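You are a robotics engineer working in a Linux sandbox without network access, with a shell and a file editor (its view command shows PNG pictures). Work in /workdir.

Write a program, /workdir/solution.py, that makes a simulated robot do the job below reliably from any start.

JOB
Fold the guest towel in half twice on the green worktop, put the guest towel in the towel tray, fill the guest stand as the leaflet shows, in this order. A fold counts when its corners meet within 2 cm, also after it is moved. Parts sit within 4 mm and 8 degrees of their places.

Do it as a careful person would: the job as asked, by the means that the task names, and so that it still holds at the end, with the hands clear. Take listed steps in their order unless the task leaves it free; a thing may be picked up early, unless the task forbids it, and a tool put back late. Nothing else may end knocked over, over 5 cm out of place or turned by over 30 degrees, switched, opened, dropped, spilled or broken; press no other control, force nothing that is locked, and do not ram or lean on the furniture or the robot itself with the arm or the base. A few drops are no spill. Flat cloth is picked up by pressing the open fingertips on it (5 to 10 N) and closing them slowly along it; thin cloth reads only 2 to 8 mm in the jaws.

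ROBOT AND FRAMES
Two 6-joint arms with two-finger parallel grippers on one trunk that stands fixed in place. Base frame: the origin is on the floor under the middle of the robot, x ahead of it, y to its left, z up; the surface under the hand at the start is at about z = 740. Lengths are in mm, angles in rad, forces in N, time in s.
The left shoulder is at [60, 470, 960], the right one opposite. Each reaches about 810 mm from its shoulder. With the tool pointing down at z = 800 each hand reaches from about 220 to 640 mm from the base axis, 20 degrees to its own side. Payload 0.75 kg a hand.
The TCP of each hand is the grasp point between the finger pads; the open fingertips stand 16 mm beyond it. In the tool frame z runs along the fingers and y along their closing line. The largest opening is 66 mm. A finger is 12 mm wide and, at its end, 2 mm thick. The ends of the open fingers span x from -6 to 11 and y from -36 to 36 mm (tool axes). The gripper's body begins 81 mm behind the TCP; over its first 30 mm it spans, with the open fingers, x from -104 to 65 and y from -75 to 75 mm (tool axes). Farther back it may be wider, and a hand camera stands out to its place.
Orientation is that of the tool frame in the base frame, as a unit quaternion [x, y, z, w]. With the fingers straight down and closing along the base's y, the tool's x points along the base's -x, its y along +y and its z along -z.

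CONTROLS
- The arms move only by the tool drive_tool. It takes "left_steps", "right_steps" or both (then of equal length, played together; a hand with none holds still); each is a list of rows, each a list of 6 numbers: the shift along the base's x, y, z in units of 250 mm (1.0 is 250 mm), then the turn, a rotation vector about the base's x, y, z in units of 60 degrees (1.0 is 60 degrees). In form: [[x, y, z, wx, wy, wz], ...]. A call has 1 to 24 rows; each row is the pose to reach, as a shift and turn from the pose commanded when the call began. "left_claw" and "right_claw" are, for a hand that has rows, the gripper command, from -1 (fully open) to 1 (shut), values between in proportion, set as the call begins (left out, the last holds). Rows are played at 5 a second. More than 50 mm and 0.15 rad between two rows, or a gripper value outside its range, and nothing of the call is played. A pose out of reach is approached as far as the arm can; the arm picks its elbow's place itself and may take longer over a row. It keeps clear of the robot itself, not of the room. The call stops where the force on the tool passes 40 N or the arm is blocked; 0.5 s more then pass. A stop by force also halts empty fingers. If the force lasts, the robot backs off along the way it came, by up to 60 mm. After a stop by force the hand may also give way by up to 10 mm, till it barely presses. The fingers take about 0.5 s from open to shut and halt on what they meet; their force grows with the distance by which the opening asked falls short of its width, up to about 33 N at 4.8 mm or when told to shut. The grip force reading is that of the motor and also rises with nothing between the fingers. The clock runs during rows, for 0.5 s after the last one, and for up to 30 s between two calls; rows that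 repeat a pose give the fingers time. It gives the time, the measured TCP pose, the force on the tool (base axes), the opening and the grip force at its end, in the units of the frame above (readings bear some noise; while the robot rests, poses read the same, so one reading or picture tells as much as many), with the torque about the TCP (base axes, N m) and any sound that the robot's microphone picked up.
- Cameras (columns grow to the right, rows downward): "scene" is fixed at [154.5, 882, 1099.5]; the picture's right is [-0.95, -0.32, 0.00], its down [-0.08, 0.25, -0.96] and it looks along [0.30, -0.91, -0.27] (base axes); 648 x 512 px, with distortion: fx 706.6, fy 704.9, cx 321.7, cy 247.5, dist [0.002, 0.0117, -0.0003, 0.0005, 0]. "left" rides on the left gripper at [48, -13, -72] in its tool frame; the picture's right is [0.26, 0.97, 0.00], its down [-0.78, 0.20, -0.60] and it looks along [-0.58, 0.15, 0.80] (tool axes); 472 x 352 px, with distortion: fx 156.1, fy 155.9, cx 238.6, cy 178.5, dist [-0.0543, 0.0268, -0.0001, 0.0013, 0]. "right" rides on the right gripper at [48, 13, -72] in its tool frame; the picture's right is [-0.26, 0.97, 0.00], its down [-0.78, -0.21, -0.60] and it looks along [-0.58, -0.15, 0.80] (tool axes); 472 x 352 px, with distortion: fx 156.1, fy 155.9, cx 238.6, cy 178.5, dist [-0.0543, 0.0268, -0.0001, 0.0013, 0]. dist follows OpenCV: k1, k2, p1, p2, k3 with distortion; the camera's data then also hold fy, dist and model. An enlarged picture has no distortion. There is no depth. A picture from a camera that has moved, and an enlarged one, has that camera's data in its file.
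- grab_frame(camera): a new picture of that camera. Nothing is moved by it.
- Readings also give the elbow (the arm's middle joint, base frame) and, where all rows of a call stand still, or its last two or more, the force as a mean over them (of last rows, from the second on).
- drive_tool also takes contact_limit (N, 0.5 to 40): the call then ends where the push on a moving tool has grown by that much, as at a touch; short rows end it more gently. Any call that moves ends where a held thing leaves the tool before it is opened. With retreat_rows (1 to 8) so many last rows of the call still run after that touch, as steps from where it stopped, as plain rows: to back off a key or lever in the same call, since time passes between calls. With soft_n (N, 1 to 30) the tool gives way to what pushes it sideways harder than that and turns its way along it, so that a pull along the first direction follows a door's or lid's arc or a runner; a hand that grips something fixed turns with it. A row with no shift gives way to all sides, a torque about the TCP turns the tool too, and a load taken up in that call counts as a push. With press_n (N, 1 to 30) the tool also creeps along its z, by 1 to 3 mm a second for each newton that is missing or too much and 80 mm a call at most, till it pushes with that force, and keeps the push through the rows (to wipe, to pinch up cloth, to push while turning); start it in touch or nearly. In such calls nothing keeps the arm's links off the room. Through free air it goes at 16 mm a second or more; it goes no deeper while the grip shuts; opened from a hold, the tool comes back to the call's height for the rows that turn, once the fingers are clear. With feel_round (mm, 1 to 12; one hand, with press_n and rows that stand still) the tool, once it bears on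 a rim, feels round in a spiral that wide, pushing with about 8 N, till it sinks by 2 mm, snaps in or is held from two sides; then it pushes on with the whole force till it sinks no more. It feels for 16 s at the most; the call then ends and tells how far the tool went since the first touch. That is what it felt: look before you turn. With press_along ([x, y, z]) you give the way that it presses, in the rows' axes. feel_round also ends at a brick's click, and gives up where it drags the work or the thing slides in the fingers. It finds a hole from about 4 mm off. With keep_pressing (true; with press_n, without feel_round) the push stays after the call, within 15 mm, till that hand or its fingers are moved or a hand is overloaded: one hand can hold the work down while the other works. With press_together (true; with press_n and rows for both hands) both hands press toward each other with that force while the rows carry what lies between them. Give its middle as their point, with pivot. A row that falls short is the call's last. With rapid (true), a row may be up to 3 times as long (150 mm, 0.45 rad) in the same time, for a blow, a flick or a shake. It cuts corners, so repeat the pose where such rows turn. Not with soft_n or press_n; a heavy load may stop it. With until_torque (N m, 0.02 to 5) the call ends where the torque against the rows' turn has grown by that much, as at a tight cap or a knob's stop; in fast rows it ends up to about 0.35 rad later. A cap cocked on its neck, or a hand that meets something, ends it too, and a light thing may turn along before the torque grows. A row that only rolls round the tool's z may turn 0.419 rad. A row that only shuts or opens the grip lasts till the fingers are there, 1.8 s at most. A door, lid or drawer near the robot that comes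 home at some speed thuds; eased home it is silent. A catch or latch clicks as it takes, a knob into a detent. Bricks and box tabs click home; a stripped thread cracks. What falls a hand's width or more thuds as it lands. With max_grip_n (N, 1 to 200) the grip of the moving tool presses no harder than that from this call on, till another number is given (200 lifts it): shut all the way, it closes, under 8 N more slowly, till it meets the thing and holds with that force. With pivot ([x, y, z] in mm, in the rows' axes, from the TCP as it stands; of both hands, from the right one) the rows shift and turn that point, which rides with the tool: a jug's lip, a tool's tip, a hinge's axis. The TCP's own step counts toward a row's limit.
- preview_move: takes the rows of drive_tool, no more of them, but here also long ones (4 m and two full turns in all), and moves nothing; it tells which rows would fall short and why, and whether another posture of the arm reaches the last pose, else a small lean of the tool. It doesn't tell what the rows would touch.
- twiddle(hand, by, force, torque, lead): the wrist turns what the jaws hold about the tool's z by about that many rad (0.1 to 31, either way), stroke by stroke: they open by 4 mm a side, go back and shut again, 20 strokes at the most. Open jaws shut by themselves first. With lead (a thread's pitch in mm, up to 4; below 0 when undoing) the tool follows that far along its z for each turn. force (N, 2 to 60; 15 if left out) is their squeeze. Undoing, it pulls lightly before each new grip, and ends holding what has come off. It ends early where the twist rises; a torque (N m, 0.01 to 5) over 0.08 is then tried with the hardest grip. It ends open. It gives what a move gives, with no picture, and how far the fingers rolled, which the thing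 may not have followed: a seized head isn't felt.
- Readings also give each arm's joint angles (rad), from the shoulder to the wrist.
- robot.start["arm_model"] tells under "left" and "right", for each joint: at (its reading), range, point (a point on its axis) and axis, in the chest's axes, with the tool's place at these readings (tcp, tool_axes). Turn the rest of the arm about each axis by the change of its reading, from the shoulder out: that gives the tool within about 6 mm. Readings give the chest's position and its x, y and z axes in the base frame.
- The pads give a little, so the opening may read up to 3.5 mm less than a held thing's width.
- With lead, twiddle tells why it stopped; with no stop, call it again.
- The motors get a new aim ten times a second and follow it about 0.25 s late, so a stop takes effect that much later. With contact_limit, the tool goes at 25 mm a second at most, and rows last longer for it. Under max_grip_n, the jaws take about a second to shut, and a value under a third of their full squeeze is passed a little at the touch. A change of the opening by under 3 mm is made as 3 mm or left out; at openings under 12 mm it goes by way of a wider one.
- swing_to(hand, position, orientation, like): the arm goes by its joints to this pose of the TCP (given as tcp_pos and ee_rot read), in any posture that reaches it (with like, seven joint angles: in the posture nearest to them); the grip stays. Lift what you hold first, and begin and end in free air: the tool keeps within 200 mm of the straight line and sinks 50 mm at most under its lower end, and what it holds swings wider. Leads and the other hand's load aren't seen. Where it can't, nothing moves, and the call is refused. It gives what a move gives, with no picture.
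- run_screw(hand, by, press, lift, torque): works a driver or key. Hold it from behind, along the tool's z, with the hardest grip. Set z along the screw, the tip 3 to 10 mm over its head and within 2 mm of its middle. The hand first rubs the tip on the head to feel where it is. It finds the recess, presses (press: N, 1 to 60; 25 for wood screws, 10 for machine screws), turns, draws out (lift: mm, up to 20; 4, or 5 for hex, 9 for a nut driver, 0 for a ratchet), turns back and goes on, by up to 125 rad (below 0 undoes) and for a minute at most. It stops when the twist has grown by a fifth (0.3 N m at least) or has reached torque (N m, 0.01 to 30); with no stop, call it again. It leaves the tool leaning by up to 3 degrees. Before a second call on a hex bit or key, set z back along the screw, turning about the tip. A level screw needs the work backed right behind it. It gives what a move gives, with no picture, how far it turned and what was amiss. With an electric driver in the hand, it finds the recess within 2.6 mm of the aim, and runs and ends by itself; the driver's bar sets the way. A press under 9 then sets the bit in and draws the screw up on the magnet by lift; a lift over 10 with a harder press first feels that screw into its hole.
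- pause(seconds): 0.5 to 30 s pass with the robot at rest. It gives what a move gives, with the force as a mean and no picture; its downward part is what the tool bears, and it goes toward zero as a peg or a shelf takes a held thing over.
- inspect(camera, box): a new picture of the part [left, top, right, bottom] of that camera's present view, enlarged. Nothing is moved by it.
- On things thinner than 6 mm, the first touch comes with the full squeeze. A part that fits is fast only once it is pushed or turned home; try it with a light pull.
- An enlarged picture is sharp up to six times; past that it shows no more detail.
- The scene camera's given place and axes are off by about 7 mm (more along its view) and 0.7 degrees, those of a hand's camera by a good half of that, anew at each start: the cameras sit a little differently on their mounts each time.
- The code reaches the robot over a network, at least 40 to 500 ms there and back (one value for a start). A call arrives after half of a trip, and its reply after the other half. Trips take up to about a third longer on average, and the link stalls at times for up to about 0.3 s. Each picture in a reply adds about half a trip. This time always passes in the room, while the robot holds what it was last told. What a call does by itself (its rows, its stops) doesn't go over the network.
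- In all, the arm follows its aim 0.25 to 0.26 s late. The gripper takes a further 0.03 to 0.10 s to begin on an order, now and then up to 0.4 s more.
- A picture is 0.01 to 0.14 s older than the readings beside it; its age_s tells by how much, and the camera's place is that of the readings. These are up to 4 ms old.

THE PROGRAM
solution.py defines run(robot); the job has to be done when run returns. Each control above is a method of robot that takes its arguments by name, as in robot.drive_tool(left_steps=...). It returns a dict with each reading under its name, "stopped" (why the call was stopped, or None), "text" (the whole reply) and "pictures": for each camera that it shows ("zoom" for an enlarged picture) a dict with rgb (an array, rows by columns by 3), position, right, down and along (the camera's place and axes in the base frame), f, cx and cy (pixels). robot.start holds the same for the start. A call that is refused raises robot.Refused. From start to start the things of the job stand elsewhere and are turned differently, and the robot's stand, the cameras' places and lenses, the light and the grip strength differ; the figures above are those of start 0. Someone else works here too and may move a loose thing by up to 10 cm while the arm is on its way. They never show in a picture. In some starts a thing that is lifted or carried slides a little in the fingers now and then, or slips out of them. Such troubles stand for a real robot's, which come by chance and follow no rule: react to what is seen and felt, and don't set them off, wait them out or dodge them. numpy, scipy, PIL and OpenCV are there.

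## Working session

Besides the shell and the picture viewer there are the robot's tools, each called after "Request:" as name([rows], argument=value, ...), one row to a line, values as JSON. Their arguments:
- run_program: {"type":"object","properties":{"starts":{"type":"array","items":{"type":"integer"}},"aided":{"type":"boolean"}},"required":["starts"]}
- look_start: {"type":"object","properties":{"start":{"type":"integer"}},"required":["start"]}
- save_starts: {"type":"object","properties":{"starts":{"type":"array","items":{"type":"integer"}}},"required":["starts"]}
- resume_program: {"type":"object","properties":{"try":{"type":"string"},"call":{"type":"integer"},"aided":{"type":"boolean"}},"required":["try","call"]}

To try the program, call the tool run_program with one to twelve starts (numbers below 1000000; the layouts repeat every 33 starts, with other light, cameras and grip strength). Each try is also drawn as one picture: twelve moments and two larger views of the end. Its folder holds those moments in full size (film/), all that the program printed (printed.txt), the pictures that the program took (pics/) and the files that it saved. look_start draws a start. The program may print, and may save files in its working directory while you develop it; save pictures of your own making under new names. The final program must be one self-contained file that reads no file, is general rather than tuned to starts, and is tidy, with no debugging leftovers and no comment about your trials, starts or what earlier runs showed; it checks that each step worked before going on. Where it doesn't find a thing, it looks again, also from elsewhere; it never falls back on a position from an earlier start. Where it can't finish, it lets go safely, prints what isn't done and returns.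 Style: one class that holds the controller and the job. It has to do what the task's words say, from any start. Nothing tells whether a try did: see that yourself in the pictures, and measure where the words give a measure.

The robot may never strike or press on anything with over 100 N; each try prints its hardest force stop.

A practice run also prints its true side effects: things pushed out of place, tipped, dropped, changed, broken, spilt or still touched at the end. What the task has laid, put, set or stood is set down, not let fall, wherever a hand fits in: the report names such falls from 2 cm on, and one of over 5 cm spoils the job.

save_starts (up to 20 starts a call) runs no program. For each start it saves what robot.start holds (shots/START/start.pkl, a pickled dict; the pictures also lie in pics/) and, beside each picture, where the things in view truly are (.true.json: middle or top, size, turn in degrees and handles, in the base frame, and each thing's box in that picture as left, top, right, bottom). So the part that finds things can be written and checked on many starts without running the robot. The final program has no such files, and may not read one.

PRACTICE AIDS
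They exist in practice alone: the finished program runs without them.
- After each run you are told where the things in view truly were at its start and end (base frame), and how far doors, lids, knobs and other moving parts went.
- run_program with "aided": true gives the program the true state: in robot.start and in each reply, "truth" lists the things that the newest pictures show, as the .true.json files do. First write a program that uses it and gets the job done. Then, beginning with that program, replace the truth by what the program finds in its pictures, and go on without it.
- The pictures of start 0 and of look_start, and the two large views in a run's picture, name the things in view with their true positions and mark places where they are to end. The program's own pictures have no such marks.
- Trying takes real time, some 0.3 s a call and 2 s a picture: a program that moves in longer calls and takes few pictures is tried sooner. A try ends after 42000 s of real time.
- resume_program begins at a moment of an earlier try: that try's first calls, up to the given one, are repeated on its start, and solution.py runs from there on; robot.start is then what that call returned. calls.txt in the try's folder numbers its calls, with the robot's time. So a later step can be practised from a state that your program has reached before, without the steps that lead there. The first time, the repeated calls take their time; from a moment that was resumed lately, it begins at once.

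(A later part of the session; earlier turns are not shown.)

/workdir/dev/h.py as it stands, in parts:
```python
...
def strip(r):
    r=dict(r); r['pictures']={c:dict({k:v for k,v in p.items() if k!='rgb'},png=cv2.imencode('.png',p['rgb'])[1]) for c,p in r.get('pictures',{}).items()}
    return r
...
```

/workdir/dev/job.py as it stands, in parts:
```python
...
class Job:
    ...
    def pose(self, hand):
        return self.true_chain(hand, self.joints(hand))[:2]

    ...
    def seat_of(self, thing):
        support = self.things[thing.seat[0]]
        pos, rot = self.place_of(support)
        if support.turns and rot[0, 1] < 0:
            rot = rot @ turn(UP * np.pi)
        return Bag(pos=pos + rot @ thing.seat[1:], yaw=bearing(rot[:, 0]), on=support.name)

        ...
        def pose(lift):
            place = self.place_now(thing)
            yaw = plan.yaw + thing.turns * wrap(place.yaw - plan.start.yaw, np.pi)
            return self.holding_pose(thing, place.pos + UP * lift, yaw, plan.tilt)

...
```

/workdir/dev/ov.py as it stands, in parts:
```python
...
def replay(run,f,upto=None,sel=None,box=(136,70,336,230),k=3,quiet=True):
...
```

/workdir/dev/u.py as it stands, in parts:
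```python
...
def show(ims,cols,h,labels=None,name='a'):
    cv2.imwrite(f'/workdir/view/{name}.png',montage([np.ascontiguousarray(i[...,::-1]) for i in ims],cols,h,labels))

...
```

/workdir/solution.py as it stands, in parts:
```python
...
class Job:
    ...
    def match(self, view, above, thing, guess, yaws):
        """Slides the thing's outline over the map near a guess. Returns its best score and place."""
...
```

Request:
run_program(starts=[14,10,5,24], aided=true)

```text
start 14: the program ran to its end; ended at 370 s after 284 calls; force stops 0; side effects: gs lid is still touched; picture: runs/028_start14/film.png
truly, at the start (base frame, mm): guest towel middle [505.0, -153.0, 764.0], its own corners [[419.0, -134.0, 743.0], [492.0, -215.0, 743.0], [624.0, -237.0, 743.0], [432.0, -121.0, 789.0]], 23% lying open; green worktop top [624.0, -47.0, 740.0], turned -94.0 degrees; towel tray top [473.0, -384.0, 744.0], turned -85.0 degrees; cotton pot middle [448.0, 397.0, 761.0], turned 57.0 degrees; guest tumbler middle [327.0, 248.0, 776.0], turned 176.0 degrees; wrapped guest soap middle [587.0, 59.0, 754.0], turned -108.0 degrees; blue miniature middle [494.0, 144.0, 777.0], turned -106.0 degrees; yellow miniature middle [327.0, 153.0, 777.0], turned -177.0 degrees; red miniature middle [327.0, 425.0, 777.0], turned 93.0 degrees; purple miniature middle [408.0, 302.0, 777.0], turned 169.0 degrees; pot lid middle [420.0, 128.0, 747.0], turned -172.0 degrees; tumbler cover middle [427.0, 223.0, 747.0], turned -85.0 degrees; guest stand middle [587.0, 301.0, 751.0], turned -94.0 degrees; towel tray middle [473.0, -384.0, 752.0], turned -85.0 degrees
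truly, at the end (base frame, mm): guest towel middle [505.0, -153.0, 764.0], its own corners [[419.0, -134.0, 743.0], [492.0, -215.0, 743.0], [624.0, -237.0, 743.0], [432.0, -121.0, 789.0]], 23% lying open; green worktop top [624.0, -47.0, 740.0], turned -94.0 degrees; towel tray top [473.0, -384.0, 744.0], turned -85.0 degrees; cotton pot middle [553.0, 234.0, 769.0], turned 32.0 degrees; guest tumbler middle [565.0, 374.0, 784.0], turned -156.0 degrees; wrapped guest soap middle [560.0, 302.0, 762.0], turned -94.0 degrees; blue miniature middle [632.0, 379.0, 785.0], turned -78.0 degrees; yellow miniature middle [628.0, 327.0, 785.0], turned -107.0 degrees; red miniature middle [624.0, 275.0, 785.0], turned -174.0 degrees; purple miniature middle [619.0, 224.0, 785.0], turned -98.0 degrees; pot lid middle [548.0, 236.0, 842.0], turned -155.0 degrees; tumbler cover middle [564.0, 374.0, 817.0], turned -61.0 degrees; guest stand middle [586.0, 304.0, 751.0], turned -94.0 degrees; towel tray middle [473.0, -384.0, 752.0], turned -85.0 degrees; leaflet middle [867.0, 110.0, 873.0], turned -100.0 degrees

start 10: the program ran to its end; ended at 314 s after 246 calls; force stops 0; side effects: gs soap is still touched; picture: runs/028_start10/film.png
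truly, at the start (base frame, mm): guest towel middle [476.0, -231.0, 763.0], its own corners [[387.0, -217.0, 743.0], [466.0, -293.0, 743.0], [593.0, -313.0, 743.0], [403.0, -239.0, 799.0]], 23% lying open; green worktop top [648.0, -191.0, 740.0], turned -94.0 degrees; towel tray top [558.0, -526.0, 744.0], turned -120.0 degrees; cotton pot middle [376.0, 237.0, 761.0], turned 20.0 degrees; guest tumbler middle [479.0, 166.0, 776.0], turned -140.0 degrees; wrapped guest soap middle [558.0, -121.0, 754.0], turned 82.0 degrees; blue miniature middle [358.0, 120.0, 777.0], turned -158.0 degrees; yellow miniature middle [570.0, -18.0, 777.0], turned 8.0 degrees; red miniature middle [411.0, 66.0, 777.0], turned 4.0 degrees; purple miniature middle [358.0, 66.0, 777.0], turned 132.0 degrees; pot lid middle [624.0, 338.0, 747.0], turned 63.0 degrees; tumbler cover middle [450.0, -87.0, 747.0], turned -161.0 degrees; guest stand middle [613.0, 158.0, 751.0], turned -94.0 degrees
truly, at the end (base frame, mm): guest towel middle [476.0, -231.0, 763.0], its own corners [[387.0, -217.0, 743.0], [466.0, -293.0, 743.0], [593.0, -313.0, 743.0], [403.0, -239.0, 799.0]], 23% lying open; green worktop top [648.0, -191.0, 740.0], turned -94.0 degrees; towel tray top [558.0, -526.0, 744.0], turned -120.0 degrees; cotton pot middle [376.0, 237.0, 761.0], turned 20.0 degrees; guest tumbler middle [479.0, 166.0, 776.0], turned -140.0 degrees; wrapped guest soap middle [587.0, 158.0, 852.0], turned 86.0 degrees; blue miniature middle [658.0, 233.0, 785.0], turned -104.0 degrees; yellow miniature middle [653.0, 182.0, 785.0], turned 59.0 degrees; red miniature middle [650.0, 130.0, 785.0], turned 0.0 degrees; purple miniature middle [401.0, 141.0, 777.0], turned 165.0 degrees; pot lid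 middle [624.0, 338.0, 747.0], turned 63.0 degrees; tumbler cover middle [450.0, -87.0, 747.0], turned -161.0 degrees; guest stand middle [613.0, 159.0, 751.0], turned -94.0 degrees; leaflet middle [796.0, 61.0, 873.0], turned -95.0 degrees; towel tray middle [558.0, -526.0, 752.0], turned -120.0 degrees

start 5: the program ran to its end; ended at 176 s after 143 calls; force stops 0; side effects: gs mini3 is still touched; picture: runs/028_start5/film.png
truly, at the start (base frame, mm): guest towel middle [458.0, -178.0, 764.0], its own corners [[368.0, -191.0, 743.0], [467.0, -240.0, 743.0], [602.0, -215.0, 743.0], [380.0, -167.0, 794.0]], 23% lying open; green worktop top [555.0, -94.0, 740.0], turned -84.0 degrees; towel tray top [523.0, -459.0, 744.0], turned -55.0 degrees; cotton pot middle [398.0, 41.0, 761.0], turned 109.0 degrees; guest tumbler middle [277.0, 421.0, 776.0], turned 98.0 degrees; wrapped guest soap middle [533.0, -17.0, 754.0], turned -92.0 degrees; blue miniature middle [342.0, -67.0, 777.0], turned -170.0 degrees; yellow miniature middle [371.0, 402.0, 777.0], turned -159.0 degrees; red miniature middle [515.0, 85.0, 777.0], turned 106.0 degrees; purple miniature middle [319.0, 307.0, 777.0], turned 33.0 degrees; pot lid middle [273.0, 217.0, 747.0], turned -136.0 degrees; tumbler cover middle [245.0, -91.0, 747.0], turned 31.0 degrees; guest stand middle [458.0, 242.0, 751.0], turned -84.0 degrees; leaflet middle [696.0, 179.0, 873.0], turned -85.0 degrees
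truly, at the end (base frame, mm): guest towel middle [458.0, -178.0, 764.0], its own corners [[368.0, -191.0, 743.0], [467.0, -240.0, 743.0], [602.0, -215.0, 743.0], [380.0, -167.0, 794.0]], 23% lying open; green worktop top [555.0, -94.0, 740.0], turned -84.0 degrees; towel tray top [523.0, -459.0, 744.0], turned -55.0 degrees; cotton pot middle [398.0, 41.0, 761.0], turned 109.0 degrees; guest tumbler middle [277.0, 421.0, 776.0], turned 98.0 degrees; wrapped guest soap middle [533.0, -17.0, 754.0], turned -92.0 degrees; blue miniature middle [493.0, 323.0, 785.0], turned -125.0 degrees; yellow miniature middle [498.0, 272.0, 785.0], turned -79.0 degrees; red miniature middle [503.0, 220.0, 785.0], turned -151.0 degrees; purple miniature middle [506.0, 171.0, 876.0], turned -16.0 degrees; pot lid middle [273.0, 217.0, 747.0], turned -136.0 degrees; tumbler cover middle [245.0, -91.0, 747.0], turned 31.0 degrees; guest stand middle [461.0, 242.0, 751.0], turned -84.0 degrees; leaflet middle [696.0, 179.0, 873.0], turned -85.0 degrees; towel tray middle [523.0, -459.0, 752.0], turned -55.0 degrees

start 24: the program ran to its end; ended at 360 s after 270 calls; force stops 0; side effects: none; picture: runs/028_start24/film.png
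truly, at the start (base frame, mm): guest towel middle [485.0, -196.0, 763.0], its own corners [[396.0, -185.0, 743.0], [477.0, -260.0, 743.0], [606.0, -278.0, 743.0], [408.0, -168.0, 787.0]], 24% lying open; green worktop top [614.0, -71.0, 740.0], turned -89.0 degrees; towel tray top [487.0, -430.0, 744.0], turned -108.0 degrees; cotton pot middle [429.0, 185.0, 761.0], turned -58.0 degrees; guest tumbler middle [313.0, 355.0, 776.0], turned 119.0 degrees; wrapped guest soap middle [433.0, 299.0, 754.0], turned -14.0 degrees; blue miniature middle [538.0, 77.0, 777.0], turned -161.0 degrees; yellow miniature middle [528.0, 11.0, 777.0], turned -47.0 degrees; red miniature middle [625.0, 33.0, 777.0], turned -96.0 degrees; purple miniature middle [375.0, -71.0, 777.0], turned 162.0 degrees; pot lid middle [397.0, 422.0, 747.0], turned 167.0 degrees; tumbler cover middle [416.0, 25.0, 747.0], turned -124.0 degrees; towel tray middle [487.0, -430.0, 752.0], turned -108.0 degrees; guest stand middle [549.0, 273.0, 751.0], turned -89.0 degrees
truly, at the end (base frame, mm): guest towel middle [485.0, -196.0, 763.0], its own corners [[396.0, -185.0, 743.0], [477.0, -260.0, 743.0], [606.0, -278.0, 743.0], [408.0, -168.0, 787.0]], 24% lying open; green worktop top [614.0, -71.0, 740.0], turned -89.0 degrees; towel tray top [487.0, -430.0, 744.0], turned -108.0 degrees; cotton pot middle [525.0, 199.0, 769.0], turned -51.0 degrees; guest tumbler middle [525.0, 339.0, 784.0], turned 129.0 degrees; wrapped guest soap middle [525.0, 268.0, 762.0], turned 91.0 degrees; blue miniature middle [590.0, 350.0, 785.0], turned -111.0 degrees; yellow miniature middle [591.0, 299.0, 785.0], turned 48.0 degrees; red miniature middle [591.0, 246.0, 785.0], turned -25.0 degrees; purple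 miniature middle [591.0, 194.0, 785.0], turned -96.0 degrees; pot lid middle [525.0, 199.0, 787.0], turned 109.0 degrees; tumbler cover middle [525.0, 339.0, 817.0], turned -88.0 degrees; towel tray middle [487.0, -430.0, 752.0], turned -108.0 degrees; guest stand middle [551.0, 272.0, 751.0], turned -89.0 degrees
```

```bash
cd /workdir/dev && cp ../solution.py sol28.py; cat > ps.py <<'E'
import sys,glob,re
for f in sorted(glob.glob(f'/workdir/runs/{int(sys.argv[1]):03d}_start*/out.txt')):
    print('==',f.split('/')[-2]); line=''
    for l in open(f):
        l=re.sub(r' +',' ',l.strip()).replace('[ ','[').replace(' ]',']').replace('. ',' ').replace('.]',']')
        m=re.match(r"\[(\d+) t(\d+).*?\] (\w+) ?(\w*) \{'merit': ([-\w.]+)(?:, 'hand': '(\w).*'tilt': ([\d.]+))?",l)
        if m: print(line); line=f"{m[1]} t{m[2]} {m[3][:4]}{m[4][:1]} {m[6]} m{m[5][:4]} t{m[7]}"
        elif l.startswith('held'):
            v=[float(a) for a in re.findall(r'-?[\d.]+',l)]
            if max(map(abs,v[:3]))>2 or abs(v[3])>4 or v[7]<.35: line+=f' HELD{v[:4]}{v[7]}'
        elif l.startswith('true'):
            if not l.endswith('] 0') and not l.endswith('] 0.0'): line+=' '+l
            else: line+=' z'+re.findall(r'\d+',l)[-3 if not l.endswith('.0') else -4]
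        elif l.startswith('put True') and max(abs(float(a)) for a in re.findall(r'-?[\d.]+',l))<1.5: pass
        else: line+=' '+l.replace('hover ','h').replace('sunk ','s').replace('pressed ','p')[:140]
    print(line)
E
python3 ps.py 28
```

```text
== 028_start10
 [18 t20 r44] []
18 t20 bluem l m12.9 t0.45 h[-0 0.5 17.3] s[-0.1 -0.8 8.6] p-0.2 put False [-2.9 0.5 0] z823
39 t53 yellm l m6.47 t0.75 h[-2.6 1.2 13.5] s[0.3 -0.2 12.8] h[-0.8 -0.7 16.4] s[1.1 0.4 11.7] h[-0.3 1.1 16.5] s[-0.3 2.1 11.6] p0.5 put False [-0.7 2.8 0] z823
88 t109 redm l m5.05 t0.75 h[-0 0.1 17.8] s[-1.3 0.3 8.3] p0.3 put False [-0.7 1.6 0] z823
110 t138 purpm l m13.8 t0.3 s[-1.1 0.6 0.3] p0.5 z815
130 t168 purpm l m13.7 t0.3 s[-0.4 0 0.9] p0.9 z815
147 t191 purpm l m13.7 t0.3 s[-1.5 0.9 0.2] p0.2 z815
166 t218 soap r m9.7 t0.3 HELD[1.0, 0.1, -3.4, 0.9]0.67 HELD[0.5, -0.0, -4.1, 0.3]0.73 s[-1 -1.7 1.1] p0.8 z768
189 t250 soap l m10.0 t0.3 HELD[0.4, -0.2, 0.8, 4.2]0.72 HELD[0.3, 0.0, 0.8, 4.1]0.67 HELD[0.3, 0.0, 1.2, 5.3]0.7 h[0.5 -0.1 17.5] s[-0.2 -0 11.9] HELD[0.4, 0.1, 1.8, 6.0]0.7 HELD[0.3, -0.2, 1.6, 5.7]0.68 h[0.6 0 18.9] s[3 -1.3 13.3] HELD[0.4, -0.2, 1.1, 4.8]0.67 h[1.2 -0.6 16.6] s[2.8 -0.9 14.8] HELD[0.3, -0.0, 1.1, 4.9]0.7 h[-0 -1 16.6] s[1.8 -1.1 12.8] [246 t314 r394] TROUBLE the soap doesn't go into its place [246 t314 r394] end
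== 028_start14
 [18 t21 r44] []
18 t21 bluem l m14.3 t0.3 h[-0.3 0.3 17.5] s[-0.2 0.2 8.2] p-1.6 z823
42 t58 yellm l m11.8 t0.3 h[-0.7 0.1 15.6] s[2.3 -0.1 12.7] h[0.5 -0 16.8] s[1.5 -0.1 12.5] h[-0.3 0.3 18.3] s[-1.5 0.4 7] p0.4 z823
82 t107 redm l m11.6 t0.3 h[-0.4 0 17.9] s[2.4 0 13.4] h[0.5 0.1 15.6] s[-2.7 0.8 5.8] p1.2 put True [1.5 1.3 0] z823
115 t152 purpm l m10.1 t0.45 h[0.7 -1 21.2] s[-2.7 1.6 1.9] p0.4 put True [0.8 2.2 0] z823
142 t192 soap l m13.2 t0.45 h[0.4 -0 17.6] s[1.7 -0.2 12.4] h[0.4 0.1 18.4] s[-1 0.1 6.5] HELD[0.2, -1.2, 3.6, 10.7]0.66 p4.1 z776
173 t232 tumb l m14.1 t0.3 h[0.2 0.2 17.7] s[-0.8 -0.7 7] p-0.5 put True [-1.9 0.4 0] z820
193 t260 cottp l m13.2 t0.3 h[-0 -0 16.4] s[0 -0.4 8.4] p-0.9 z790
217 t292 tumbc l m14.3 t0.3 h[-0.4 0.1 13.7] s[1.7 0.4 6.8] HELD[0.7, -0.5, 0.9, -7.0]0.84 p1.2 z824
239 t321 potl l m13.6 t0.3 h[0 -0.1 12.3] s[0.2 -0.1 9.9] h[-0.3 0.2 12.6] s[1.7 -0.4 9.2] HELD[0.1, -0.4, 0.2, -4.6]0.71 HELD[0.1, -0.1, 0.4, -6.2]0.79 HELD[-0.1, -0.1, -0.0, -6.1]0.86 h[0.3 -0.5 13.3] s[1.6 0.1 10.2] HELD[0.1, -0.2, 0.4, -6.3]0.79 HELD[0.3, -0.2, 0.4, -6.8]0.78 HELD[0.1, -0.3, 0.2, -6.5]0.79 h[-0.3 0.7 11.4] s[1.8 -0.7 9.8] HELD[0.2, -0.3, 0.5, -6.5]0.76 [284 t370 r498] TROUBLE the pot lid doesn't go into its place [284 t370 r498] end
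== 028_start24
 [18 t20 r41] []
18 t20 bluem l m13.8 t0.3 h[-0.4 -0.3 14.4] s[1 -1 8] p-0.6 z823
45 t58 yellm l m10.7 t0.45 h[0.5 -0.7 16.6] s[-0.7 0.4 9.7] p0.4 put True [0.1 1.5 0] z823
73 t95 redm l m8.76 t0.75 [77 t102 r160] TROUBLE the red miniature wasn't where it had been
94 t124 redm l m8.62 t0.75 h[-1 0.2 14.2] s[1.9 0.7 11.4] p1.4 z823
122 t165 purpm l m9.82 t0.45 h[-1.6 0.7 14.6] s[-1 0.6 9.8] p0.0 z823
149 t203 soap l m11.3 t0.3 HELD[1.0, -0.5, 0.5, 4.5]0.7 HELD[0.8, -0.5, 1.0, 4.9]0.65 HELD[0.7, -0.5, 1.4, 5.8]0.62 h[-0.6 0.3 17.3] s[-1.5 -0.4 7.8] HELD[1.7, -0.4, 3.1, 10.3]0.65 p4.7 z776
173 t239 tumb l m14.1 t0.3 h[0.2 -0.3 15.8] s[0.8 0.3 10.5] p-0.6 z820
197 t268 cottp l m13.3 t0.3 h[0.1 -0.1 16.6] s[-0.5 -0.5 8.6] HELD[-2.0, -0.2, -1.3, -9.9]0.46 p-1.1 z790
219 t295 tumbc l m14.3 t0.3 h[0.1 -0 11.6] s[-0.1 -0.6 5] p0.1 put True [2.1 -1.2 0] z824
243 t324 potl l m13.6 t0.3 h[0 1 12] s[-0.4 0.4 4.5] p-0.1 put True [1.2 -1.5 0] z794 [270 t360 r438] end
== 028_start5
 [18 t18 r38] []
18 t18 bluem l m14.3 t0.3 h[-0 0.9 17.1] s[1.1 -0.2 8.2] p-0.4 z823
44 t56 yellm l m10.9 t0.3 h[-1 0.7 16.2] s[-0.9 -0.2 10.8] p1.6 z823
68 t86 redm l m11.0 t0.3 h[0.2 -0.4 17.8] s[-0.1 0.4 8.4] p0.7 z823
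93 t121 purpm l m10.8 t0.0 HELD[1.9, -0.2, 1.5, -8.3]0.49 HELD[1.8, -0.2, 0.8, -6.3]0.48 h[-1.4 -0.1 16.7] s[1.6 -0.1 15] HELD[2.9, -0.2, 0.2, -6.0]0.54 HELD[1.9, 0.1, 0.4, -5.6]0.55 HELD[1.9, -0.1, 0.7, -6.1]0.48 h[-0.2 0.3 16.9] s[1.8 0.6 14.8] HELD[2.3, -0.3, 0.8, -6.9]0.59 HELD[2.1, -0.0, 0.8, -6.0]0.51 HELD[2.6, -0.0, 0.5, -6.1]0.54 h[-0.3 0.4 18.1] s[0.6 0.4 14.1] HELD[2.6, -0.1, 0.7, -6.0]0.61 HELD[2.8, -0.2, 0.6, -6.3]0.52 HELD[2.5, -0.3, 1.1, -6.3]0.48 h[-0.2 -0.2 16] s[1.1 -1.2 14.8] HELD[3.0, 0.0, 0.3, -6.0]0.53 [143 t176 r248] TROUBLE the purple miniature doesn't go into its place [143 t176 r248] end
```

```bash
cd /workdir/dev && cat > q.py <<'E'
import ov,u,h,pickle,sys
def contact(j,n):
    if not j.held: return False
    hd=list(j.held)[0]; p,R=j.pose(hd); t=j.held[hd].thing; z=(p+R@j.held[hd].pos-j.seat_of(t).pos); rim=j.things[t.seat[0]].size[2]-t.seat[3]
    l=j.robot.log[-2][1].get(hd+'_steps',[])
    return len(l)>=4 and abs(z[2]-rim)<2.6 and abs(z[:2]).max()<6
ims=[];lab=[]
for r,upto,pick in(('28_14',284,(0,2,3,4)),('28_5',143,(0,1)),('28_10',246,(0,3))):
    o=ov.replay(r,'sol28.py',upto,contact,(186,85,306,185),4); ks=list(o); print(r,ks)
    for p in pick:
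        if p<len(ks): ims.append(o[ks[p]]); lab.append(f'{r}:{ks[p]}')
u.show(ims,4,400,lab)
E
python3 q.py
```

```text
28_14 [61, 69, 100, 162, 256, 265, 273, 283]
28_5 [113, 121, 132, 142]
28_10 [62, 73, 212, 223, 234, 245]
```

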